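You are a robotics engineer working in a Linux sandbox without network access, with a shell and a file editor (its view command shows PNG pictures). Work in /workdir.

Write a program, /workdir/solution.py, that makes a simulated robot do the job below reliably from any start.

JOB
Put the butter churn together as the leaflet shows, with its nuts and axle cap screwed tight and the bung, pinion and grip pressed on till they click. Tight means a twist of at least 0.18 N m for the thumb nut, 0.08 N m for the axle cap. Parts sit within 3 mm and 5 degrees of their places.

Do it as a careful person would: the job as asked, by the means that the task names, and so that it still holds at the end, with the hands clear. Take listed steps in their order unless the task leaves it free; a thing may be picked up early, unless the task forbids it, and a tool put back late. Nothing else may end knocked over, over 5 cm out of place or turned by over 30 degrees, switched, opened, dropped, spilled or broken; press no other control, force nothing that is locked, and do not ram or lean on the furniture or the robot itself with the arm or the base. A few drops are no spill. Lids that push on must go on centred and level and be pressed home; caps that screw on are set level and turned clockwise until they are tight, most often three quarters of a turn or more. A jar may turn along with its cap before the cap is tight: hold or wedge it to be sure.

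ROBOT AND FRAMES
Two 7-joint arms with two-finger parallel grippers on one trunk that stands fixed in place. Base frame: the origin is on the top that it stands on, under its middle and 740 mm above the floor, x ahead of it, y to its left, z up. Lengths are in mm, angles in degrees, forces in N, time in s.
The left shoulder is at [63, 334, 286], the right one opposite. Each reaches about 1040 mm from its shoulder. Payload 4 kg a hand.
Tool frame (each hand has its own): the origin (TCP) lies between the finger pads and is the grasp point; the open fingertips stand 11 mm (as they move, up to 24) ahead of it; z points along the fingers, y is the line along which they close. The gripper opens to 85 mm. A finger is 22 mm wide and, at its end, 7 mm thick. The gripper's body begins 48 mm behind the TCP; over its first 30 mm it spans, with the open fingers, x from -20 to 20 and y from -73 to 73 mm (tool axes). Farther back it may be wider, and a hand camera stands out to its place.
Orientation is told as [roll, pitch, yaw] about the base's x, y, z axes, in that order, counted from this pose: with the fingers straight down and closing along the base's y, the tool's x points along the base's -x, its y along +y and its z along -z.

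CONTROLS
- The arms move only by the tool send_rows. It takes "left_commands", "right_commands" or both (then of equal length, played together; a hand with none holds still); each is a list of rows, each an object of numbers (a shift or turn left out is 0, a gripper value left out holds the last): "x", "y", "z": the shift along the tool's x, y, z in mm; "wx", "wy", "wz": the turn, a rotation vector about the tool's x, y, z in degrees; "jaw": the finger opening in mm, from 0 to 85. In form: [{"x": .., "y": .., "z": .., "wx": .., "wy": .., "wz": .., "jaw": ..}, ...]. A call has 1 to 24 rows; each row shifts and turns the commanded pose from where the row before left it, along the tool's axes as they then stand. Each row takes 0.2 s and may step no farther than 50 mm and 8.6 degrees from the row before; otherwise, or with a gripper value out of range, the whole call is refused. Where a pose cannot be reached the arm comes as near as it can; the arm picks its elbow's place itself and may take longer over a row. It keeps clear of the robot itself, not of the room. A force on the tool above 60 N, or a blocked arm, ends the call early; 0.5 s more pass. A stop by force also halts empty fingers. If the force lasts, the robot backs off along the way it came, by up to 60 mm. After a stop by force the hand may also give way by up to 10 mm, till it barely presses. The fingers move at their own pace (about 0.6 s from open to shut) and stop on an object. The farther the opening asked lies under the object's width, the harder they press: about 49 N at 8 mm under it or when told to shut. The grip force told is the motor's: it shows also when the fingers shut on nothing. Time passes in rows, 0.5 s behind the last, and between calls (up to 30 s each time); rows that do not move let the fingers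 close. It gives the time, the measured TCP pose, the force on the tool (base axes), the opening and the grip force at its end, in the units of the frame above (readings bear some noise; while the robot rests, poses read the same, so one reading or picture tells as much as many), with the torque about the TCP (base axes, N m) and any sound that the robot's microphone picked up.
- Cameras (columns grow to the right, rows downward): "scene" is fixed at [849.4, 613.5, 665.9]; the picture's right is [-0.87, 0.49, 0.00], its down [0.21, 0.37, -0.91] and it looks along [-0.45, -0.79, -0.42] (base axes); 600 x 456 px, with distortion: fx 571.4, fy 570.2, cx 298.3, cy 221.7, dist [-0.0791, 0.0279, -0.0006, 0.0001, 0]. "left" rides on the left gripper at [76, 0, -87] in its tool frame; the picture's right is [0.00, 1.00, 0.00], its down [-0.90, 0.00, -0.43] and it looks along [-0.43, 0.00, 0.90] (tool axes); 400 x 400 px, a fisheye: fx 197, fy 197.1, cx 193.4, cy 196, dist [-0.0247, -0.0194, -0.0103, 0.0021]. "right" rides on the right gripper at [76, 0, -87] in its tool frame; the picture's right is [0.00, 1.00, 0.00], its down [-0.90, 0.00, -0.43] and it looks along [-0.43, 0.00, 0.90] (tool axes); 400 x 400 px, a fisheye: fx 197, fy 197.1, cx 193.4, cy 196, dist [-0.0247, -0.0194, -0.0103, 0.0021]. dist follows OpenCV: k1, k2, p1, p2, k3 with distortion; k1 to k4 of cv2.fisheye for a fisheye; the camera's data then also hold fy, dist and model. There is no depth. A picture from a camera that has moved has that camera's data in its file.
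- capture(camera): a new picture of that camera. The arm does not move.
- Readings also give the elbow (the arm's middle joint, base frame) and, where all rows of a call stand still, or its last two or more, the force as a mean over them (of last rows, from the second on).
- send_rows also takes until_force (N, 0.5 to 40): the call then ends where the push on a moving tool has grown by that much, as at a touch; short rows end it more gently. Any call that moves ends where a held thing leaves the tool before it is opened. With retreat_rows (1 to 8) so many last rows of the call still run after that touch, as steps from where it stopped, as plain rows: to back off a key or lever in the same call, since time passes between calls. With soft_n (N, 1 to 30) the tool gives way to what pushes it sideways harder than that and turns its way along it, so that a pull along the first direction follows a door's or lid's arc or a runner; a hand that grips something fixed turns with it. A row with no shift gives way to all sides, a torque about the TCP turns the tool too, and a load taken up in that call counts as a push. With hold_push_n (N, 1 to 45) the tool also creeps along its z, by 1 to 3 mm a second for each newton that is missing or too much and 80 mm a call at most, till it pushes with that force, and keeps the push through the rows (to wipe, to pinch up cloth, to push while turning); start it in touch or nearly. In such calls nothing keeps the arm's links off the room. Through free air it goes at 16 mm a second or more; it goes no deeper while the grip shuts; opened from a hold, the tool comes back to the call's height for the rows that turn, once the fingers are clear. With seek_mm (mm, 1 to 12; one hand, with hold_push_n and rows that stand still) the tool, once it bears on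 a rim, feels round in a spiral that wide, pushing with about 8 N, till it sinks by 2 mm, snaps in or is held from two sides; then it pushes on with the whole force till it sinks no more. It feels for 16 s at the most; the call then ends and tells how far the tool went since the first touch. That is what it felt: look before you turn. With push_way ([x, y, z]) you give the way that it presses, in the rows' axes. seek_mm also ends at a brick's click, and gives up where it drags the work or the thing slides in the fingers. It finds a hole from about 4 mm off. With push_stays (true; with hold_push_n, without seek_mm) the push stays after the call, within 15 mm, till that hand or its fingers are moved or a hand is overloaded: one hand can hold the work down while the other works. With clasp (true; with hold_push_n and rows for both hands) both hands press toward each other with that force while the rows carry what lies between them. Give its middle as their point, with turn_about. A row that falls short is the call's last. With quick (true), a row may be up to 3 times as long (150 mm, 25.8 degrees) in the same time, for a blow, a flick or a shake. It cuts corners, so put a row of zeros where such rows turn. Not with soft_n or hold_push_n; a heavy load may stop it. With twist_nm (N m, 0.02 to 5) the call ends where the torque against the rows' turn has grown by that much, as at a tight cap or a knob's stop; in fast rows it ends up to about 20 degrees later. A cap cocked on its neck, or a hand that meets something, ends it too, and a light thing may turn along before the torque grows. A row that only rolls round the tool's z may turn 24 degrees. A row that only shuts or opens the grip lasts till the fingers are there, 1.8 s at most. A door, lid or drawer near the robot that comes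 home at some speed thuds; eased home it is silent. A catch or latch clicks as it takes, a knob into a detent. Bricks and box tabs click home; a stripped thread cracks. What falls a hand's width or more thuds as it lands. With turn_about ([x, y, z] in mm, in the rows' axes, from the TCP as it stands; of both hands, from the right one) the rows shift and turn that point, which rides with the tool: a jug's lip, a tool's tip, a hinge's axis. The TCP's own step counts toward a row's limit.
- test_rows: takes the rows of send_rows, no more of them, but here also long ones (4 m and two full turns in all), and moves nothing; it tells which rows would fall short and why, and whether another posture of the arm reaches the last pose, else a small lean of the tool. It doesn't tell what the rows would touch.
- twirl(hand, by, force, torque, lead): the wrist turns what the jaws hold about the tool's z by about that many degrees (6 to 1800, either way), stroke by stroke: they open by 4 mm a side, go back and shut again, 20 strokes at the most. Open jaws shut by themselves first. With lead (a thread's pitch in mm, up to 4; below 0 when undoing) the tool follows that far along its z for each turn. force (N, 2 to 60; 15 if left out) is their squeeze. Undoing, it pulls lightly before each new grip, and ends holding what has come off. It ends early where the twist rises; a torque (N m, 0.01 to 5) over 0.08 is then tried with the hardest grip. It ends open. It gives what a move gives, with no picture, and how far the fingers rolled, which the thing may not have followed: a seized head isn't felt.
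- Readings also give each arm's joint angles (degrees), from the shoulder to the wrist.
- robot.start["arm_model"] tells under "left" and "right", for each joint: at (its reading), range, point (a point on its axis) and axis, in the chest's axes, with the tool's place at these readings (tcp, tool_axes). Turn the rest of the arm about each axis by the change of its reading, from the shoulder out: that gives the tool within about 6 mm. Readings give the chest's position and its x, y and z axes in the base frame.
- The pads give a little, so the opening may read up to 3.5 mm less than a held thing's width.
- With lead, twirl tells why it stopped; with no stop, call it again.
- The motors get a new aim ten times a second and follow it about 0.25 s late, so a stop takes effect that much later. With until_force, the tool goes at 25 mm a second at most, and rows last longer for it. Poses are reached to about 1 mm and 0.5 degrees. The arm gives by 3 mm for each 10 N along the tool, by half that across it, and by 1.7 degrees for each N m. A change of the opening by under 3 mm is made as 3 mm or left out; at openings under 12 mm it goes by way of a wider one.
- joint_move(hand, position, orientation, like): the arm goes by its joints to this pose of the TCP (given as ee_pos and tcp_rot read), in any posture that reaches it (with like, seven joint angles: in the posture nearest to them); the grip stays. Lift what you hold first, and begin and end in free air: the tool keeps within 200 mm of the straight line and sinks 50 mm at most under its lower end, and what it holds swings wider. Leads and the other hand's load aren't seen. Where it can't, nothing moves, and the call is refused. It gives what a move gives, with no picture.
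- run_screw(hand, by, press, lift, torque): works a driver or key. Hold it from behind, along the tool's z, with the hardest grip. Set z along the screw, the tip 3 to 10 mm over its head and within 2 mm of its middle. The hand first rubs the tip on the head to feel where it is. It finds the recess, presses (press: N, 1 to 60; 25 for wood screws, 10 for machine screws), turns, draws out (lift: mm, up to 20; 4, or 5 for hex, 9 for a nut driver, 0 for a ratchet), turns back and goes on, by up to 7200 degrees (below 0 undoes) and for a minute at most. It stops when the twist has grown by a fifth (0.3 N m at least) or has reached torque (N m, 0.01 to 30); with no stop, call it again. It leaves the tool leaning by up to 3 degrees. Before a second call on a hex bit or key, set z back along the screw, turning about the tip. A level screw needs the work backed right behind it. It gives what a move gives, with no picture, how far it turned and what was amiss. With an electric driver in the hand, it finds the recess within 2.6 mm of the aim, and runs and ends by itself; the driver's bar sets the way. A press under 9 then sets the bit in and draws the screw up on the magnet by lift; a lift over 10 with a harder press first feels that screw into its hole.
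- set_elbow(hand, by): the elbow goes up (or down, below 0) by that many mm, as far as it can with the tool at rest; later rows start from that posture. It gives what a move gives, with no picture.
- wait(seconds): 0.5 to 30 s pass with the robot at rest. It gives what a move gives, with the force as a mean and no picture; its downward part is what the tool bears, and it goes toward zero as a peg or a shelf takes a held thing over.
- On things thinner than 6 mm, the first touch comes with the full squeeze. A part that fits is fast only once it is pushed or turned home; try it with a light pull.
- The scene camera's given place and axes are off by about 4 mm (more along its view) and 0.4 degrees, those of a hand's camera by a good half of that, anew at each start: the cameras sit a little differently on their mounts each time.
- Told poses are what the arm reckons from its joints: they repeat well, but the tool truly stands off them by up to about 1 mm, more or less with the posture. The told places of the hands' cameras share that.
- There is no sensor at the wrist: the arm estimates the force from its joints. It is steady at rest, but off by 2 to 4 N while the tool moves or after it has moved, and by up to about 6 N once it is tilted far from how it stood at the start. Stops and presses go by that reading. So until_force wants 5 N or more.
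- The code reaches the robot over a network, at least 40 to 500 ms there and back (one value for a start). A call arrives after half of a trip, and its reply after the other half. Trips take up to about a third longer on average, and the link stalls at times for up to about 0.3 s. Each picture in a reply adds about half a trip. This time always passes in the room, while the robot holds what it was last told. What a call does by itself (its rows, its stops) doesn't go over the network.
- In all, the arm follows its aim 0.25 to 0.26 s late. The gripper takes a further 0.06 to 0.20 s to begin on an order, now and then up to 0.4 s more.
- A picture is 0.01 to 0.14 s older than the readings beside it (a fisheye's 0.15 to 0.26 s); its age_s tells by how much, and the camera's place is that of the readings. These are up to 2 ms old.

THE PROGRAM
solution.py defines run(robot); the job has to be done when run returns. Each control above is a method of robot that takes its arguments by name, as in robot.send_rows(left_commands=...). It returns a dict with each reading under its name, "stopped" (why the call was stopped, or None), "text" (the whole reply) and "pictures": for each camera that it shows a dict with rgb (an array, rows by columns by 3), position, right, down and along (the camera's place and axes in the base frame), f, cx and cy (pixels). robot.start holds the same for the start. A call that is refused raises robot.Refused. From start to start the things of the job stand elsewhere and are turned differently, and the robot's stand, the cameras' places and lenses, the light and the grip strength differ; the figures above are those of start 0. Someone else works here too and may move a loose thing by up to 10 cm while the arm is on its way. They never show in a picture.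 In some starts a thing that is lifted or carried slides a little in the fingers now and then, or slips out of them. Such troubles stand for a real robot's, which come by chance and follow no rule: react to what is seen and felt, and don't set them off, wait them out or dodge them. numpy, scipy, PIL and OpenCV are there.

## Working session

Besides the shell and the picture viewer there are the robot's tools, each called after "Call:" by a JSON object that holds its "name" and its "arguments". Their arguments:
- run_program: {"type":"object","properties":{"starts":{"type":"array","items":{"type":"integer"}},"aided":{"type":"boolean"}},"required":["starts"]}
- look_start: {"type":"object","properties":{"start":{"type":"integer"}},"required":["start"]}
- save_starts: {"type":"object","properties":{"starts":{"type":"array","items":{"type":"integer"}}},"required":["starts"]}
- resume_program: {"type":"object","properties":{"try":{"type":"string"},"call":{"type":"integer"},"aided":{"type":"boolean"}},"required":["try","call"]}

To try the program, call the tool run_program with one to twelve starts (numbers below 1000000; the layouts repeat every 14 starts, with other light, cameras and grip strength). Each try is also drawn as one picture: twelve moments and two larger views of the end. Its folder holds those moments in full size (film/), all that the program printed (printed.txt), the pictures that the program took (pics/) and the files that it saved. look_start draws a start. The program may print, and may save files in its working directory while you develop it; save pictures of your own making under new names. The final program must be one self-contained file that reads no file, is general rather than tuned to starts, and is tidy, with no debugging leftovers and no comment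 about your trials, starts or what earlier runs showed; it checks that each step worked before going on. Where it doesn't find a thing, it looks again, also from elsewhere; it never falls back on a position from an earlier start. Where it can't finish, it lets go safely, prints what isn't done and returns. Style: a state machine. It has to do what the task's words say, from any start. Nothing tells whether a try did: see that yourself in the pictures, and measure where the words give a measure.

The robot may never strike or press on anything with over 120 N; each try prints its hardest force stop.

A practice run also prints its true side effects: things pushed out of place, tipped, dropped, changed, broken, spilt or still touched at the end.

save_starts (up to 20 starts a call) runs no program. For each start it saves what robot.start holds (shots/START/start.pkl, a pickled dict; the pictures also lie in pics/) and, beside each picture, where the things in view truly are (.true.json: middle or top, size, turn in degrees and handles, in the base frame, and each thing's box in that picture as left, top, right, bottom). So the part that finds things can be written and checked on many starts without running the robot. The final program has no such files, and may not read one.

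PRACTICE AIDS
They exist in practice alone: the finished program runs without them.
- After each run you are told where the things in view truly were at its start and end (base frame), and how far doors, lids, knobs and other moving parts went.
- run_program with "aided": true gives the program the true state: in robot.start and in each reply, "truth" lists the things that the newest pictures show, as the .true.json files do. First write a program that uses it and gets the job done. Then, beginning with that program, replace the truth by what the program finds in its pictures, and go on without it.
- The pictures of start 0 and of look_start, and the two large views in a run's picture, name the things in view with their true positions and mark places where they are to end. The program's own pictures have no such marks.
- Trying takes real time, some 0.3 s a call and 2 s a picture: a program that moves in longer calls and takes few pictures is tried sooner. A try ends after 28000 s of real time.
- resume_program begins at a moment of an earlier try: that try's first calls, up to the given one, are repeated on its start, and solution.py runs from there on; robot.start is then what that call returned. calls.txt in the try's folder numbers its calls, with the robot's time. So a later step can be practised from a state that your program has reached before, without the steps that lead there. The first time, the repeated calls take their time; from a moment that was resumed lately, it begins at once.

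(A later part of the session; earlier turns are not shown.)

```bash
cd /workdir; ls; ls dev dev/src; cat dev/src/00_head.py dev/src/10_shapes.py
```

```text
dev
pics
runs
shots
solution.py
start0
dev:
L
LL
data.py
geo.py
kin.py
lib0.py
lib1.py
mont.py
src
tune.py
vis.py

dev/src:
00_head.py
10_shapes.py
20_sight.py
30_search.py
"""Puts the butter churn together as its leaflet shows.

The hand cameras find the parts by colour and measure them by fitting their outlines. A state machine takes
each step of the leaflet through find, take, place and check. Lengths are in mm, angles in degrees.
"""
import itertools
from dataclasses import dataclass, field, replace

import cv2
import numpy as np
from scipy import ndimage
from scipy.spatial.transform import Rotation

UP = np.array([0.0, 0.0, 1.0])


def wrap(angle):
    return (angle + 180) % 360 - 180


def unit(angle):
    return np.array([np.cos(np.radians(angle)), np.sin(np.radians(angle)), 0.0])


def bearing(vector):
    return float(np.degrees(np.arctan2(vector[1], vector[0])))


def level(point, z=0.0):
    return np.array([point[0], point[1], z], float)


def span(a, b):
    """The horizontal distance of two points."""
    return float(np.hypot(a[0] - b[0], a[1] - b[1]))


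def turn(*rotation_vector):
    return Rotation.from_rotvec(np.array(rotation_vector, float), degrees=True).as_matrix()


# ---------------------------------------------------------------- shapes

@dataclass(frozen=True)
class Drum:
    """An upright cylinder with chamfered ends. `shows` names the edges that a picture can be trusted to show:
    the t(op)'s outline, the near edge of its f(ace), the b(ottom), the s(ides) and the mouth of its h(ole)."""
    radius: float
    low: float
    high: float
    x: float = 0.0
    y: float = 0.0
    bore: float = 0.0
    chamfer: float = 0.0
    shows: str = "tfbsh"
    opaque: bool = True

    def shifted(self, x, y, z):
        return replace(self, x=self.x + x, y=self.y + y, low=self.low + z, high=self.high + z)

    def edges(self, eye, pace):
        """Points on the edges seen from `eye`, their directions, and their outward directions."""
        centre = np.array([self.x, self.y, 0.0])
        found = []
        circles = {"t": (self.radius, self.high - self.chamfer), "f": (self.radius - self.chamfer, self.high),
                   "b": (self.radius, self.low + self.chamfer), "h": (self.bore, self.high)}
        for name, (radius, z) in circles.items():
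            if name in self.shows and radius:
                angles = np.linspace(0, 2 * np.pi, max(8, int(2 * np.pi * radius / pace)), endpoint=False)
                out = np.c_[np.cos(angles), np.sin(angles), 0 * angles]
                if name in "tf":
                    out = out[(out @ (eye - centre) > self.radius) == (name == "f")]
                found.append((centre + radius * out + z * UP, np.cross(UP, out), -out if name == "h" else out))
        distance = span(eye, centre)
        if "s" in self.shows and distance > 1.5 * self.radius:
            length = self.high - self.low - 2 * self.chamfer
            count = max(1, int(length * distance / np.linalg.norm(eye - centre - self.high * UP) / pace))
            heights = self.low + self.chamfer + length * (np.arange(count) + 0.5) / count
            for side in (-1, 1):
                out = unit(bearing(eye - centre) + side * np.degrees(np.arccos(self.radius / distance)))
                points = centre + self.radius * out + np.outer(heights, UP)
                found.append((points, np.tile(UP, (count, 1)), np.tile(out, (count, 1))))
        return found

    def crossing(self, starts, ways):
        """Where the lines starts + t * ways enter and leave the footprint."""
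        offset = starts[:, :2] - (self.x, self.y)
        a = np.maximum((ways[:, :2] ** 2).sum(1), 1e-9)
        b = (offset * ways[:, :2]).sum(1)
        root = np.sqrt(np.maximum(b * b - a * ((offset ** 2).sum(1) - (self.radius - 0.3) ** 2), 0))
        return (-b - root) / a, (-b + root) / a

    def outside(self, points):
        """How far the points lie outside the footprint."""
        return np.hypot(points[:, 0] - self.x, points[:, 1] - self.y) - self.radius


@dataclass(frozen=True)
class Block:
    """An upright prism over a convex polygon (counterclockwise) with rounded corners."""
    corners: tuple
    low: float
    high: float
    rounding: float = 0.0
    shows: str = "tb"
    opaque: bool = True

    def shifted(self, x, y, z):
        return replace(self, corners=tuple((a + x, b + y) for a, b in self.corners), low=self.low + z, high=self.high + z)

    def sides(self):
        starts = np.array([level(corner) for corner in self.corners])
        ways = np.roll(starts, -1, axis=0) - starts
        lengths = np.linalg.norm(ways, axis=1)
        return starts, ways / lengths[:, None], np.cross(ways / lengths[:, None], UP), lengths

    def edges(self, eye, pace):
        found = []
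        for start, way, out, length in zip(*self.sides()):
            steps = np.arange(self.rounding + pace / 2, length - self.rounding, pace)
            for name, z in (("t", self.high), ("b", self.low)):
                if name in self.shows and len(steps):
                    points = start + np.outer(steps, way) + z * UP
                    found.append((points, np.tile(way, (len(steps), 1)), np.tile(out, (len(steps), 1))))
        return found

    def crossing(self, starts, ways):
        corners, _, outs, _ = self.sides()
        depth = (corners * outs).sum(1) - 0.3 - starts @ outs.T
        rate = ways @ outs.T + 1e-9
        return np.where(rate < 0, depth / rate, -np.inf).max(1), np.where(rate > 0, depth / rate, np.inf).min(1)

    def outside(self, points):
        corners, _, outs, _ = self.sides()
        return (points @ outs.T - (corners * outs).sum(1)).max(1)


def bar(start, end, width, low, high, **more):
    start, end = level(start), level(end)
    side = unit(bearing(end - start) + 90) * width / 2
    return Block(tuple(tuple(p[:2]) for p in (start - side, end - side, end + side, start + side)), low, high, **more)


# Each part's origin is the middle of its foot, and its x axis points to the churn's front.
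REAR_ROD, LEFT_ROD, RIGHT_ROD = (-66.0, 0.0), (36.0, 62.35), (36.0, -62.35)
FILLER, CRANK_PIN = (30.0, 0.0), (0.0, 35.0)
RACK_PILLARS = ((-16.0, -78.0), (-16.0, -26.0), (-16.0, 26.0))
RACK_DASHER, RACK_BUNG, RACK_BUSH = (0.0, 78.0), (26.0, 0.0), (26.0, -52.0)
PLATE = ((66.3, -84), (66.3, 84), (11, 84), (-86.3, 27), (-86.3, -27), (11, -84))

SHAPES = {
    "base": (Block(PLATE, 2.5, 18.2, rounding=12), Drum(3.85, 20, 192, *REAR_ROD, chamfer=0.8, shows="ts"),
             *(Drum(3.85, 20, 163, *rod, chamfer=0.4, shows="ts") for rod in (LEFT_ROD, RIGHT_ROD))),
    "rack": (bar((0, -104.3), (0, 104.3), 90, 0, 9.5, rounding=2),),
    "jar": (Drum(48, 0, 95, opaque=False),),
    "dasher": (Drum(3.8, 70, 149, chamfer=1, shows="ts"), Drum(35, 15, 70, shows="", opaque=False)),
    "lid": (Drum(51.2, 8, 11), Drum(11.9, 11, 25, bore=4.4, chamfer=0.5, shows="tfsh"),
            Drum(10.9, 11, 19.8, *FILLER, bore=7.3, shows="tfh")),
    "bung": (Drum(10.5, 9, 17, chamfer=1),),
    "pillar": (Drum(8.85, 0, 120, bore=4.4, shows="tfsh"),),
    "bridge": (Drum(14.5, 0, 11, bore=7.5), Drum(11.8, 0, 18.7, *REAR_ROD, bore=4.3),
               *(Drum(12, 0, 10, *rod, bore=4.4) for rod in (LEFT_ROD, RIGHT_ROD)),
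               *(bar((0, 0), rod, 16, 0, 9.5, rounding=14) for rod in (REAR_ROD, LEFT_ROD, RIGHT_ROD))),
    "bush": (Drum(11, 12, 18, bore=4.3),),
    "nut": (Drum(13.4, 4, 14, bore=4.1, chamfer=0.6),),
    "pinion": (Drum(9.7, 10, 23, chamfer=1.5, shows="tfs"), Drum(12.7, 0, 10, shows="tf"),
               Drum(17, 0, 10, shows="", opaque=False)),
    "wheel": (Drum(47, 0, 9, shows="tf"), Drum(10.6, 9, 17, bore=4.2, shows="tfsh"),
              Drum(3.2, 9, 24, *CRANK_PIN, shows="tfs"), Drum(51.5, 0, 9, shows="", opaque=False)),
    "cap": (Drum(11.7, -0.7, 19, chamfer=2),),
    "grip": (Drum(10.1, 27, 33, shows="ts"), Drum(6.9, 0, 16, shows="bs"), Drum(7, 16, 40, shows="t")),
}


@dataclass(eq=False)
class Body:
    """A part, and where it is believed to be."""
    kind: str
    origin: np.ndarray
    axes: np.ndarray
    solids: tuple

    @property
    def yaw(self):
        return bearing(self.axes[:, 0])

    @property
    def tilt(self):
        return float(np.degrees(np.arccos(min(self.axes[2, 2], 1.0))))

    @property
    def top(self):
        return self.origin[2] + max(solid.high for solid in self.solids)

    def at(self, spot, z=0.0):
        return self.origin + self.axes @ level(spot, z)

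    def local(self, points):
        return (points - self.origin) @ self.axes

    def hides(self, points, eye):
        starts = self.local(points)
        ways = self.local(eye) - starts
        rise = np.where(abs(ways[:, 2]) < 1e-6, 1e-6, ways[:, 2])
        hidden = np.zeros(len(points), bool)
        for solid in self.solids:
            if solid.opaque:
                enter, leave = solid.crossing(starts, ways)
                under = (solid.low + 0.3 - starts[:, 2]) / rise
                over = (solid.high - 0.3 - getattr(solid, "chamfer", 0) - starts[:, 2]) / rise
                enter = np.maximum(np.maximum(enter, np.minimum(under, over)), 0)
                hidden |= enter + 1e-4 < np.minimum(np.minimum(leave, np.maximum(under, over)), 1)
        return hidden

    def clearance(self, points):
        """How far each point lies beside or above the part."""
        points = self.local(points)
        return np.min([np.maximum(solid.outside(points), points[:, 2] - solid.high) for solid in self.solids], axis=0)


def radius_of(kind):
    """The radius of a circle about a part's origin that holds all of it."""
    return max(np.hypot(solid.x, solid.y) + solid.radius if isinstance(solid, Drum)
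               else np.linalg.norm(solid.corners, axis=1).max() for solid in SHAPES[kind])


def standing(kind, origin, yaw=0.0):
    return Body(kind, np.array(origin, float), turn(0, 0, yaw), SHAPES[kind])
```

```bash
cd /workdir; cat dev/src/20_sight.py dev/src/30_search.py
```

```text
# ---------------------------------------------------------------- pictures

PALM_ROW = 308


def fingertip(opening):
    """How far the fingertips stand ahead of the TCP."""
    return float(np.sqrt(56.9 ** 2 - (opening / 2 - 5.5) ** 2) - 32.2)


def box(x, y, z):
    return np.array(list(itertools.product(x, y, z)), float)


class Sight:
    """A picture of a hand camera. `mount` corrects the camera's told place and axes (mm and degrees, own axes)."""

    def __init__(self, picture, tool_origin, tool_axes, opening, mount):
        self.picture, self.mount, self.shares = picture, mount, None
        self.tool_origin, self.tool_axes = tool_origin, tool_axes
        self.rgb = picture["rgb"].astype(np.float32)
        grey = self.rgb @ np.float32([0.3, 0.59, 0.11])
        self.tones = np.dstack([grey, 1.5 * (self.rgb[..., 0] - grey), 1.5 * (self.rgb[..., 2] - grey)])
        self.told_axes = Rotation.from_matrix(np.array([picture[k] for k in ("right", "down", "along")]).T).as_matrix()
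        self.clear = self.unmasked(opening)

    def unmasked(self, opening):
        """1 where the picture shows the room, 0 outside the lens's circle and on the gripper."""
        height, width = self.rgb.shape[:2]
        clear = np.zeros((height, width), np.uint8)
        cv2.circle(clear, (round(self.picture["cx"]), round(self.picture["cy"])), int(self.picture["f"]), 1, -1)
        clear[:2] = clear[:, :2] = clear[:, -2:] = clear[PALM_ROW:] = 0
        tip, half = fingertip(opening), opening / 2
        for side, border in ((-1, 0), (1, width)):
            pad = box((-9.5, 9.5), (half, half + 7), (tip - 38, tip - 0.5))
            back = np.vstack([box((6,), (half, half + 9), (tip - 19,)), box((7,), (half, half + 15), (tip - 38,))])
            knuckle = np.array([(7, half + 1, tip - 38), (-9.5, half, tip - 38), (19, half / 2 + 1, -55)])
            pad, back, knuckle = (self.pixels(self.tool_origin + (piece * (1, side, 1)) @ self.tool_axes.T)
                                  for piece in (pad, back, knuckle))
            for outline in (pad, back, np.vstack([knuckle, (border, knuckle[0, 1] - 4), (border, height)])):
                cv2.fillConvexPoly(clear, cv2.convexHull(outline.round().astype(np.int32)), 0)
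        return cv2.erode(clear, np.ones((3, 3), np.uint8)).astype(np.float32)

    @property
    def eye(self):
        return np.asarray(self.picture["position"]) + self.told_axes @ self.mount[:3]

    @property
    def axes(self):
        return self.told_axes @ turn(*self.mount[3:])

    def pixels(self, points):
        local = (points - self.eye) @ self.axes
        aside = np.maximum(np.hypot(local[..., 0], local[..., 1]), 1e-9)
        angle = np.arctan2(aside, local[..., 2])
        bent = np.minimum(angle, 1.3) ** 2
        scale = angle * np.polyval([*self.picture["dist"][::-1], 1], bent) / aside
        return np.stack([self.picture["f"] * local[..., 0] * scale + self.picture["cx"],
                         self.picture["fy"] * local[..., 1] * scale + self.picture["cy"]], axis=-1)

    @staticmethod
    def sample(image, pixels):
        pixels = pixels.astype(np.float32)
        return cv2.remap(image, pixels[..., 0], pixels[..., 1], cv2.INTER_LINEAR)


# ---------------------------------------------------------------- measuring by outlines

PROFILE_STEP = 0.5
FREEDOMS = ("x", "y", "z", "roll", "pitch", "yaw", "swell")


class Edges:
    """The edges that a body should show in a picture, and how much the picture changes across each of them."""

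    def __init__(self, sight, body, scene, reach):
        eye = sight.eye
        pace = 2.0 * np.linalg.norm(eye - body.at((0, 0), body.top - body.origin[2])) / sight.picture["f"]
        found = [edge for solid in body.solids for edge in solid.edges(body.local(eye), pace)]
        points, ways, outs = (np.vstack(column) @ body.axes.T for column in zip(*found))
        points += body.origin
        pixels = sight.pixels(points)
        slopes = np.stack([(sight.pixels(points + 0.1 * axis) - pixels) / 0.1 for axis in np.eye(3)], axis=-1)
        along = np.einsum("nij,nj->ni", slopes, ways)
        along /= np.linalg.norm(along, axis=1, keepdims=True) + 1e-9
        across = along[:, ::-1] * (1, -1)
        keep = sight.sample(sight.clear, pixels[:, None] + across[:, None] * np.array([[-1.5], [1.5]])).min(1) > 0.9
        for other in {body, *scene}:
            keep &= ~other.hides(points, eye)
        self.points, self.pixels, self.across = points[keep], pixels[keep], across[keep]
        pull = np.einsum("nij,ni->nj", slopes[keep], self.across)
        degree = np.pi / 180
        self.by_body = np.c_[pull, np.cross(self.points - body.origin, pull) * degree, (pull * outs[keep]).sum(1)]
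        self.by_mount = -np.c_[pull @ sight.axes, np.cross(self.points - eye, pull) @ sight.axes * degree]
        self.offsets = np.arange(-reach - 3, reach + 3.01, PROFILE_STEP)
        self.strength = np.zeros((0, len(self.offsets)))
        if keep.any():
            line = self.pixels[:, None] + self.across[:, None] * self.offsets[:, None]
            tones = np.mean([sight.sample(sight.tones, line + along[keep][:, None] * k) for k in (-0.8, 0, 0.8)], 0)
            change = ndimage.gaussian_filter1d(tones, 0.7 / PROFILE_STEP, axis=1, order=1) / PROFILE_STEP
            self.strength = np.linalg.norm(change, axis=2) * sight.sample(sight.clear, line)

    def crests(self):
        """For each place on each profile, whether an edge is there, how sure that is, and its exact offset."""
        before, here, after = self.strength[:, :-2], self.strength[:, 1:-1], self.strength[:, 2:]
        crest = (here > before) & (here >= after)
        shift = 0.5 * (after - before) / np.maximum(2 * here - before - after, 1e-6)
        return crest * here ** 2 / (here ** 2 + 25), self.offsets[1:-1] + PROFILE_STEP * np.clip(shift, -0.5, 0.5)


def nudge(body, change):
    body.origin = body.origin + change[:3]
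    body.axes = turn(*change[3:6]) @ body.axes


def sweep(sights, body, scene, ranges, frame=np.eye(3)):
    """Moves the body to where its edges match best, on a grid of (reach, step) for each named freedom."""
    grid = np.array(list(itertools.product(*(np.arange(-r, r + 1e-6, s) for r, s in ranges.values()))))
    changes = grid @ directions(ranges, frame).T
    scores = np.zeros(len(changes))
    for sight in sights:
        edges = Edges(sight, body, scene, 24)
        sure = ndimage.gaussian_filter1d(edges.crests()[0], 0.9 / PROFILE_STEP, axis=1)
        places = np.rint((changes @ edges.by_body.T - edges.offsets[1]) / PROFILE_STEP).astype(int)
        scores += sure[np.arange(len(sure)), np.clip(places, 0, sure.shape[1] - 1)].sum(1)
    farness = ((grid / [r for r, _ in ranges.values()]) ** 2).sum(1)
    nudge(body, changes[np.argmax(scores * (1 - 0.05 * farness))])


def directions(names, frame):
    """The named freedoms of a frame as columns of shift, turn and swell in the base's axes."""
    whole = np.eye(7)
    whole[:3, :3] = whole[3:6, 3:6] = frame
    return whole[:, [FREEDOMS.index(name) for name in names]]


def fit(sights, bodies, scene, frame=np.eye(3), mount_spread=None):
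    """Fits the outlines of bodies ({body: {freedom: spread}}), and with mount_spread the camera's mount too.
    Returns, for each body, the share of its edges that the pictures show, and their number."""
    moves = [directions(spreads, frame) for spreads in bodies.values()]
    spread = np.array([s for spreads in bodies.values() for s in spreads.values()] + list(mount_spread or ()))
    ends = np.cumsum([0] + [len(spreads) for spreads in bodies.values()])
    total = np.zeros(len(spread))
    for width in (2.0, 1.0, 0.7):
        rows, sures, offsets, owners = [], [], [], []
        for sight, (index, body) in itertools.product(sights, enumerate(bodies)):
            edges = Edges(sight, body, scene, 4)
            row = np.zeros((len(edges.points), len(spread)))
            row[:, ends[index]:ends[index + 1]] = edges.by_body @ moves[index]
            if mount_spread:
                row[:, -6:] = edges.by_mount
            swell = edges.by_body[:, 6] * (moves[index] @ total[ends[index]:ends[index + 1]])[6]
            sure, offset = edges.crests()
            rows.append(row), sures.append(sure), offsets.append(offset - swell[:, None])
            owners.append(np.full(len(row), index))
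        rows, sures, offsets, owners = (np.concatenate(column) for column in (rows, sures, offsets, owners))
        change = np.zeros(len(spread))
        for _ in range(6):
            likely = sures * np.exp(-0.5 * ((offsets - (rows @ change)[:, None]) / width) ** 2)
            weights = likely / (likely.sum(1, keepdims=True) + 0.25)
            change = np.linalg.solve((rows.T * weights.sum(1)) @ rows + np.diag(spread ** -2.0),
                                     rows.T @ (weights * offsets).sum(1) - total / spread ** 2)
        for index, body in enumerate(bodies):
            nudge(body, moves[index] @ change[ends[index]:ends[index + 1]])
        if mount_spread:
            sights[0].mount += change[-6:]
        total += change
    shown = likely.max(1, initial=0)
    return [(shown[owners == i].sum() / max((owners == i).sum(), 1), (owners == i).sum()) for i in range(len(bodies))]


# ---------------------------------------------------------------- finding by colour

# Colours as the middle and spread of (log red/green, log blue/green), counted from the table's own colour.
COLOURS = {
    "table": (-0.01, 0.01, 0.03, 0.035), "cream": (0.105, -0.04, 0.035, 0.04), "pale": (0.14, -0.18, 0.05, 0.05),
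    "wood": (0.28, -0.26, 0.07, 0.1), "brass": (0.29, -0.75, 0.1, 0.22), "red": (0.95, 0.04, 0.28, 0.1),
    "blue": (-0.28, 0.55, 0.14, 0.17), "grey": (0.065, 0.1, 0.035, 0.04),
}
# For each part: its colour, the height at which that shows, and the turns to try.
LOOKS = {
    "base": ("cream", 18, range(-48, 49, 6)), "rack": ("wood", 10, range(-60, 61, 5)),
    "bridge": ("red", 9, range(-180, 180, 6)), "wheel": ("red", 9, (0,)), "lid": ("wood", 11, (0,)),
    "nut": ("brass", 11, (0,)), "pinion": ("steel", 13, (0,)), "cap": ("black", 11, (0,)),
    "grip": ("wood", 26, (0,)), "bung": ("blue", 12, (0,)), "bush": ("brass", 12, (0,)),
}
TABLE = ((0, 460), (-735, 70))
CELL = 2.0


def colour_shares(sight):
    """For each colour, how well each pixel has it."""
    logs = np.log(cv2.GaussianBlur(sight.rgb, (0, 0), 0.7) + 6)
    tints = np.dstack([logs[..., 0] - logs[..., 1], logs[..., 2] - logs[..., 1], logs[..., 1]])
    spots = sight.pixels(box(np.arange(100, 450, 7), np.arange(-720, 0, 7), (0,)))[None]
    tints -= np.median(sight.sample(tints, spots)[sight.sample(sight.clear, spots) > 0.9], axis=0)
    likely = {name: (1 + (((tints[..., 0] - u) / du) ** 2 + ((tints[..., 1] - v) / dv) ** 2) / 6) ** -4
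              for name, (u, v, du, dv) in COLOURS.items()}
    shares = {name: value / (sum(likely.values()) + 0.003) for name, value in likely.items()}
    shares["wood"] += shares["pale"]
    dark = np.clip((-0.25 - tints[..., 2]) / 0.25, 0, 1)
    shares["black"], shares["steel"] = shares["grey"] * dark, shares["grey"] * (1 - 0.8 * dark)
    return shares


def from_above(sights, points, read):
    """Blends what `read(sight, pixels)` gives for the points (rows, columns, 3), trusting steep views most.
    Also tells how well each point is in view, from 0 to 1."""
    total = weights = 0
    for sight in sights:
        pixels, rays = sight.pixels(points), sight.eye - points
        weight = sight.sample(sight.clear, pixels) * (rays[..., 2] / np.linalg.norm(rays, axis=2)).clip(0) ** 6
        total, weights = total + weight * read(sight, pixels), weights + weight
    return total / (weights + 0.01), np.minimum(weights * 20, 1)


def ground(area, border, z):
    xs, ys = (np.arange(low - border * CELL, high + border * CELL, CELL) for low, high in area)
    return box(xs, ys, (z,)).reshape(len(xs), len(ys), 3)


def peaks(scores, border, count=4):
    found = np.argwhere((scores == ndimage.maximum_filter(scores, 11))[border:-border, border:-border]) + border
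    return sorted(map(tuple, found), key=lambda peak: -scores[peak])[:count]


def search(sights, kind, area=TABLE, foot=0.0):
    """The places in an area where a part's colour has the part's shape, as (score, body), best first."""
    if kind == "jar":
        return search_jar(sights, area)
    colour, height, yaws = LOOKS[kind]
    for sight in sights:
        sight.shares = sight.shares or colour_shares(sight)
    border = int((radius_of(kind) + 12) / CELL)
    points = ground(area, border, foot + height)
    share, known = from_above(sights, points, lambda sight, pixels: sight.sample(sight.shares[colour], pixels))
    scores = []
    for yaw in yaws:
        inner, outer = (cv2.filter2D(share * known, -1, mask) / cv2.filter2D(known, -1, mask).clip(0.6 * mask.sum())
                        for mask in footprint(kind, yaw, border))
        scores.append(inner - outer)
    best, choice = np.max(scores, axis=0), np.argmax(scores, axis=0)
    found = [(best[peak], standing(kind, level(points[peak], foot), yaws[choice[peak]])) for peak in peaks(best, border)]
    if kind in ("lid", "wheel"):
        for _, body in found:
            face_mark(sights, body)
    return found


def search_jar(sights, area):
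    """The glass has little colour, so this looks for the circle of its rim."""
    def edge_ways(sight, pixels):
        tones = cv2.GaussianBlur(sight.sample(sight.tones, pixels), (0, 0), 0.8)
        slope = (np.gradient(tones, axis=0) + 1j * np.gradient(tones, axis=1)) ** 2
        return slope.sum(2) / (abs(slope).sum(2) + 4)

    rim = SHAPES["jar"][0]
    border = int((rim.radius + 6) / CELL)
    points = ground(area, border, rim.high)
    ways, _ = from_above(sights, points, edge_ways)
    steps = np.arange(-border, border + 1) * CELL
    offsets = steps[:, None] + 1j * steps
    ring = np.exp(-0.5 * ((abs(offsets) - rim.radius + 1) / 2) ** 2)
    ring = ring * np.exp(2j * np.angle(offsets)) / ring.sum()
    scores = 2 * (cv2.filter2D(ways.real, -1, ring.real) + cv2.filter2D(ways.imag, -1, ring.imag))
    return [(scores[peak], standing("jar", level(points[peak]))) for peak in peaks(scores, border)]


def footprint(kind, yaw, half):
    """Masks of a part's footprint and of a band round it."""
    steps = np.arange(-half, half + 1) * CELL
    points = box(steps, steps, (0,)) @ turn(0, 0, yaw)
    solids = [solid for solid in SHAPES[kind] if solid.shows]
    outside = np.min([solid.outside(points) for solid in solids], axis=0).reshape(len(steps), -1)
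    return np.float32(outside < -1), np.float32((outside > 5) & (outside < 11))


def face_mark(sights, body):
    """Turns the lid to where its filler neck shows, or the wheel to where its crank pin shows."""
    def roughness(sight, pixels):
        return np.linalg.norm(np.gradient(sight.sample(sight.tones, pixels), axis=1), axis=2)

    mark = body.solids[2]
    spokes = np.array([level((mark.x, mark.y), mark.high) + (mark.radius + step) * unit(angle)
                       for angle in range(0, 360, 30) for step in np.arange(-5, 2.1)])
    yaws = np.arange(-180, 180, 3.0)
    points = np.array([body.origin + spokes @ turn(0, 0, yaw).T for yaw in yaws]).reshape(12 * len(yaws), -1, 3)
    rough, _ = from_above(sights, points, roughness)
    body.axes = turn(0, 0, yaws[np.argmax(np.sqrt(rough.sum(1)).reshape(len(yaws), -1).sum(1))])


def measure(sights, body, scene, reach=8.0):
    """Fits a standing part that is within reach of where it is believed to be. Returns the share of its edges seen."""
    turned = body.kind in ("base", "rack", "bridge", "lid", "wheel")
    sweep(sights, body, scene, {"x": (reach, reach / 8), "y": (reach, reach / 8), **({"yaw": (6, 1.5)} if turned else {})})
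    shown, count = fit(sights, {body: {"x": 3, "y": 3, "swell": 0.2, **({"yaw": 4} if turned else {})}}, scene)[0]
    return shown if count >= 12 else 0.0
```

```bash
cd /workdir; cat dev/lib1.py; cat dev/vis.py dev/data.py dev/mont.py
```

```text
import numpy as np, time, pickle, os
from scipy.spatial.transform import Rotation as Rot
np.set_printoptions(precision=1,suppress=True,linewidth=200)
LOG=open('log.txt','w')
def log(*a): print(*a,file=LOG,flush=True)
R0=np.diag([-1.,1,-1])
def rot_of(rpy): return Rot.from_euler('xyz',rpy,degrees=True).as_matrix()@R0
def wrap(a): return (a+180)%360-180
def unit(a): return np.array([np.cos(np.radians(a)),np.sin(np.radians(a))])
def attitude(heading,lean=0):
    return Rot.from_euler('z',heading,degrees=True).as_matrix()@np.diag([1.,-1,-1])@Rot.from_euler('y',-lean,degrees=True).as_matrix()
def tip(w): return 11+np.sqrt(56.9**2-(w/2-5.5)**2)-43.2
class Arm:
    def __init__(s,robot,h):
        s.r=robot; s.h=h; s.last=robot.start; s.foot=np.array([60,330. if h=='left' else -330.]); s.sync()
    def get(s,k): return s.last[s.h+'_'+k]
    @property
    def pos(s): return np.array(s.get('ee_pos'))
    @property
    def rot(s): return rot_of(s.get('tcp_rot'))
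    def az(s,p): d=p[:2]-s.foot; return np.degrees(np.arctan2(d[1],d[0]))
    def sync(s):
        s.p,s.R=s.pos,s.rot
        y=s.R[:,1]; hd=np.degrees(np.arctan2(y[0],-y[1])); a=s.az(s.p); s.heading=a+wrap(hd-a)
        s.lean=-np.degrees(np.arcsin(s.R[2,0]))
    def show(s,tag=''):
        l=s.last; extra=[x for x in l['text'].split('\n') if not x.startswith(('time','left_','right_','chest','left joints','right joints'))]
        log(tag,l['time'],s.pos,s.get('tcp_rot'),'F',s.get('ft_force'),'T',s.get('wrist_torque'),'w',s.get('grip_width'),s.get('grasp_force'),extra or '')
    def send(s,rows,**k):
        for i in range(0,len(rows),24):
            s.last=s.r.send_rows(**{s.h+'_commands':rows[i:i+24]},**k)
            if s.last['stopped']: break
        if s.last['stopped'] or 'hold_push_n' in k or 'soft_n' in k: s.sync()
        return s.last
    def follow(s,poses,jaw=None,**k):
        rows=[]
        for p1,hd,ln in poses:
            R1=attitude(hd,ln); d=s.R.T@(p1-s.p); w=np.degrees(Rot.from_matrix(s.R.T@R1).as_rotvec())
            r=dict(zip(('x','y','z','wx','wy','wz'),map(float,np.r_[d,w])))
            if jaw is not None: r['jaw']=jaw
            rows.append(r); s.p,s.R,s.heading,s.lean=np.array(p1),R1,hd,ln
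        return s.send(rows,**k)
    def line(s,p0,h0,l0,p1,h1,l1,step=40,polar=False):
        if polar:
            r0,r1=np.linalg.norm(p0[:2]-s.foot),np.linalg.norm(p1[:2]-s.foot); a0,a1=s.az(p0),s.az(p1)
            L=np.linalg.norm([r1-r0,np.radians(a1-a0)*max(r0,r1),p1[2]-p0[2]])
            f=lambda t: np.r_[s.foot+(r0+(r1-r0)*t)*unit(a0+(a1-a0)*t),p0[2]+(p1[2]-p0[2])*t]
        else: L=np.linalg.norm(p1-p0); f=lambda t:p0+(p1-p0)*t
        n=int(max(1,np.ceil(L/step),np.ceil(np.hypot(h1-h0,l1-l0)/7.8)))
        return [(f(t),h0+(h1-h0)*t,l0+(l1-l0)*t) for t in np.arange(1,n+1)/n]
    def go(s,p1,heading=None,lean=None,step=40,jaw=None,tag='go',**k):
        p1=np.array(p1,float); h1=s.heading if heading is None else s.az(p1)+wrap(heading-s.az(p1)); l1=s.lean if lean is None else lean
        s.follow(s.line(s.p,s.heading,s.lean,p1,h1,l1,step),jaw,**k); s.show(f'{tag} {p1}'); return s.last
    def hop(s,p1,heading,lean=0,z=260,jaw=None):
        p1=np.array(p1,float); h1=s.az(p1)+wrap(heading-s.az(p1)); a=np.r_[s.p[:2],max(z,s.p[2])]; b=np.r_[p1[:2],max(z,p1[2])]
        ps=s.line(s.p,s.heading,s.lean,a,s.heading,s.lean)+s.line(a,s.heading,s.lean,b,h1,lean,polar=True)+s.line(b,h1,lean,p1,h1,lean,30)
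        s.follow(ps,jaw); s.show(f'hop {p1}')
    def jaw(s,w): s.send([{'jaw':w}]); s.show(f'jaw {w}')
    def wait(s,t=0.5): s.last=s.r.wait(seconds=t); s.show('wait')
    def push(s,n,rows=5,seek=None,**k):
        way=[float(v) for v in s.R.T@np.array([0,0,-1.])]
        if seek: k['seek_mm']=seek
        s.send([{}]*rows,hold_push_n=n,push_way=way,**k); s.show(f'push {n} seek {seek}')
    def pic(s,c=None):
        c=c or s.h; r=s.r.capture(camera=c)
        for t in r.get('truth',[]): 
            k=t['name'].split()[-1]; SEEN.setdefault(k,{})
        if 'truth' in r: learn(r['truth'])
        return r['pictures'][c]
SEEN={}
def learn(truth):
    d={}
    for t in truth: d.setdefault(t['name'].split()[-1],[]).append(t)
    SEEN.update(d)
def tell(*names):
    for n in names:
        for t in SEEN[n]: log('   TRUE',n,t['centre'],'yaw',t['yaw'],'tilt',t['tilt'],t['foot_top_z'],{k:v for k,v in t.items() if k not in('name','centre','yaw','tilt','foot_top_z','size','box')} or '')
def xy(n,i=0): return np.array(SEEN[n][i]['centre'][:2])
def base_frame():
    t=SEEN['base'][0]; a=t['yaw']-90; c=np.array(t['centre'][:2])+8.6*unit(a)
    return lambda x,y: c+x*unit(a)+y*unit(a+90), a
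def settle(A,p,hd=None,lean=None,local=np.zeros(3),tol=0.45,n=4):
    hd=A.heading if hd is None else hd; lean=A.lean if lean is None else lean
    Rt=attitude(hd,lean); p=np.array(p,float)
    for i in range(n):
        e=p-(A.pos+A.rot@local); ang=np.degrees(Rot.from_matrix(A.rot.T@Rt).magnitude())
        if np.linalg.norm(e[:2])<tol and abs(e[2])<1 and ang<0.7: break
        if np.linalg.norm(e)>2 or ang>0.7: A.sync(); A.follow(A.line(A.p,A.heading,A.lean,p-Rt@local,A.az(p)+wrap(hd-A.az(p)),lean))
        else: A.follow([(A.p+e,A.heading,A.lean)])
    log('   settled',i,p,p-(A.pos+A.rot@local),A.get('tcp_rot'))
def nearest(n,at):
    return min(SEEN[n],key=lambda t:np.linalg.norm(np.array(t['centre'][:2])-at))
def grab(A,n,at,hd,lean,zt,opening,off=(0,0),zhop=260,above=45):
    "fingertip (middle of its end) at height zt; returns the part's foot in tool axes"
    Rt=attitude(hd,lean)
    for k in range(3):
        t=nearest(n,at); at=np.array(t['centre'][:2])
        mid=np.r_[at+off,zt+8]; p=mid-Rt@[0,0,24.5-8]
        up=np.array([0,0,max(above,t['foot_top_z'][1]-zt+10)])
        A.hop(p+up,hd,lean,z=zhop if k==0 else 0,jaw=opening); A.pic()
        if np.linalg.norm(np.array(nearest(n,at)['centre'][:2])-at)<1.5: break
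    settle(A,p+up,hd,lean,tol=1)
    A.go(p,step=15); settle(A,p,hd,lean); A.jaw(0); A.pic(); t=nearest(n,at); log('   grabbed',t)
    return A.rot.T@(np.r_[t['centre'][:2],t['foot_top_z'][0]]-A.pos)
def over(A,local,target,hd,lean,zhop):
    p=np.array(target)-attitude(hd,lean)@local
    A.hop(p+[0,0,10],hd,lean,z=zhop); settle(A,np.array(target)+[0,0,10],hd,lean,local,tol=1); A.go(A.p-[0,0,10]); settle(A,target,hd,lean,local)
def down(A,d,step=2,f=6): A.go(A.p-[0,0,d],step=step,until_force=f,tag='down')
def leave(A,w,up=50): A.jaw(w); A.sync(); A.go(A.p+[0,0,up],step=15)
import glob,sys,pickle
sys.path.insert(0,'/workdir/dev')
from data import data,truth,show
for _f in sorted(glob.glob('/workdir/dev/src/[0-3]*.py')): exec(compile(open(_f).read(),_f,'exec'))
np.set_printoptions(precision=2,suppress=True,linewidth=200)
def sight(d,mount): return Sight(d['pic'],d['pos'],d['rot'],d['w'],mount)
NAMES=['axle cap', 'bearing bush', 'churn base', 'churn jar', 'churn lid', 'crank grip', 'filler bung', 'gear bridge', 'gear wheel', 'paddle dasher', 'pillar', 'pinion', 'thumb nut']
OFF={'base':10,'bridge':15}
def true_bodies(tr):
    out=[]
    for t in tr:
        if t['name'] not in NAMES: continue
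        k=t['name'].split()[-1]; a=t['yaw']-90
        out.append(standing(k,level(t['centre'],t['foot_top_z'][0])+OFF.get(k,0)*unit(a),a))
    ps=sorted([b for b in out if b.kind=='pillar' and 5<b.origin[2]<15],key=lambda b:b.origin[1])
    if len(ps)==3:
        r=standing('rack',[0,0,0],ps[0].yaw); r.origin=level(np.mean([p.origin for p in ps],0))-r.axes@level(RACK_PILLARS[1]); out.append(r)
    return out
def overlay(s,bodies,scene=None,half=None,size=500,centre=None,mask=True,dots=True):
    pts=[Edges(s,b,scene if scene is not None else bodies,4) for b in bodies]
    px=np.vstack([e.pixels for e in pts])
    if centre is None: centre=(px.min(0)+px.max(0))/2 if len(px) else np.array([200,200])
    if half is None: half=max((px.max(0)-px.min(0)).max()/2+10,20) if len(px) else 200
    k=size/(2*half); M=np.array([[k,0,size/2-k*centre[0]],[0,k,size/2-k*centre[1]]])
    im=cv2.warpAffine(s.picture['rgb'],M,(size,size),flags=cv2.INTER_CUBIC)
    if mask:
        m=cv2.warpAffine(s.clear,M,(size,size))>0.5; c,_=cv2.findContours(m.astype(np.uint8),cv2.RETR_LIST,cv2.CHAIN_APPROX_NONE); cv2.drawContours(im,c,-1,(255,0,255),1)
    if dots:
        for p in px@M[:,:2].T+M[:,2]: cv2.circle(im,(int(p[0]*16),int(p[1]*16)),20,(0,255,255),-1,cv2.LINE_AA,4)
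    return im
def label(im,t): cv2.putText(im,str(t),(3,14),0,0.5,(255,255,0),1); return im
import pickle,glob,numpy as np,cv2,sys
sys.path.insert(0,'/workdir/dev')
from mont import mont
def data(run,start): return pickle.load(open(glob.glob(f'/workdir/runs/{run}_start{start}/data.pkl')[0],'rb'))
def truth(d):
    o={}
    for t in d['truth']: o.setdefault(t['name'].split()[-1],[]).append(t)
    return o
def show(ims,cols=4,scale=1.0,out='/workdir/pics/m.png'): mont([np.ascontiguousarray(i[:,:,::-1]) for i in ims],out,cols,scale)
import sys,glob,cv2,numpy as np
def mont(files,out,cols=3,scale=1.5,crop=None,label=True):
    ims=[]
    for f in files:
        im=cv2.imread(f) if isinstance(f,str) else f
        if crop: im=im[crop[1]:crop[3],crop[0]:crop[2]]
        im=cv2.resize(im,None,fx=scale,fy=scale,interpolation=cv2.INTER_CUBIC)
        if label and isinstance(f,str): cv2.putText(im,f.split('/')[-1][:-4],(3,14),0,0.5,(0,255,255),1)
        ims.append(im)
    h=max(i.shape[0] for i in ims); w=max(i.shape[1] for i in ims)
    ims=[cv2.copyMakeBorder(i,0,h-i.shape[0],0,w-i.shape[1],0) for i in ims]
    while len(ims)%cols: ims.append(np.zeros_like(ims[0]))
    cv2.imwrite(out,np.vstack([np.hstack(ims[i:i+cols]) for i in range(0,len(ims),cols)]))
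if __name__=='__main__':
    run=sys.argv[1]; ids=sys.argv[2].split(','); cols=int(sys.argv[3]); sc=float(sys.argv[4]); crop=list(map(int,sys.argv[5].split(','))) if len(sys.argv)>5 else None
    d=glob.glob(f'/workdir/runs/{run}*')[0]
    fs=[]
    for i in ids:
        a,b=(i.split('-')+[i])[:2]
        for k in range(int(a),int(b)+1): fs+=sorted(glob.glob(f'{d}/pics/{k:03d}_*.png'))
    mont(fs,'/workdir/pics/m.png',cols,sc,crop)
```

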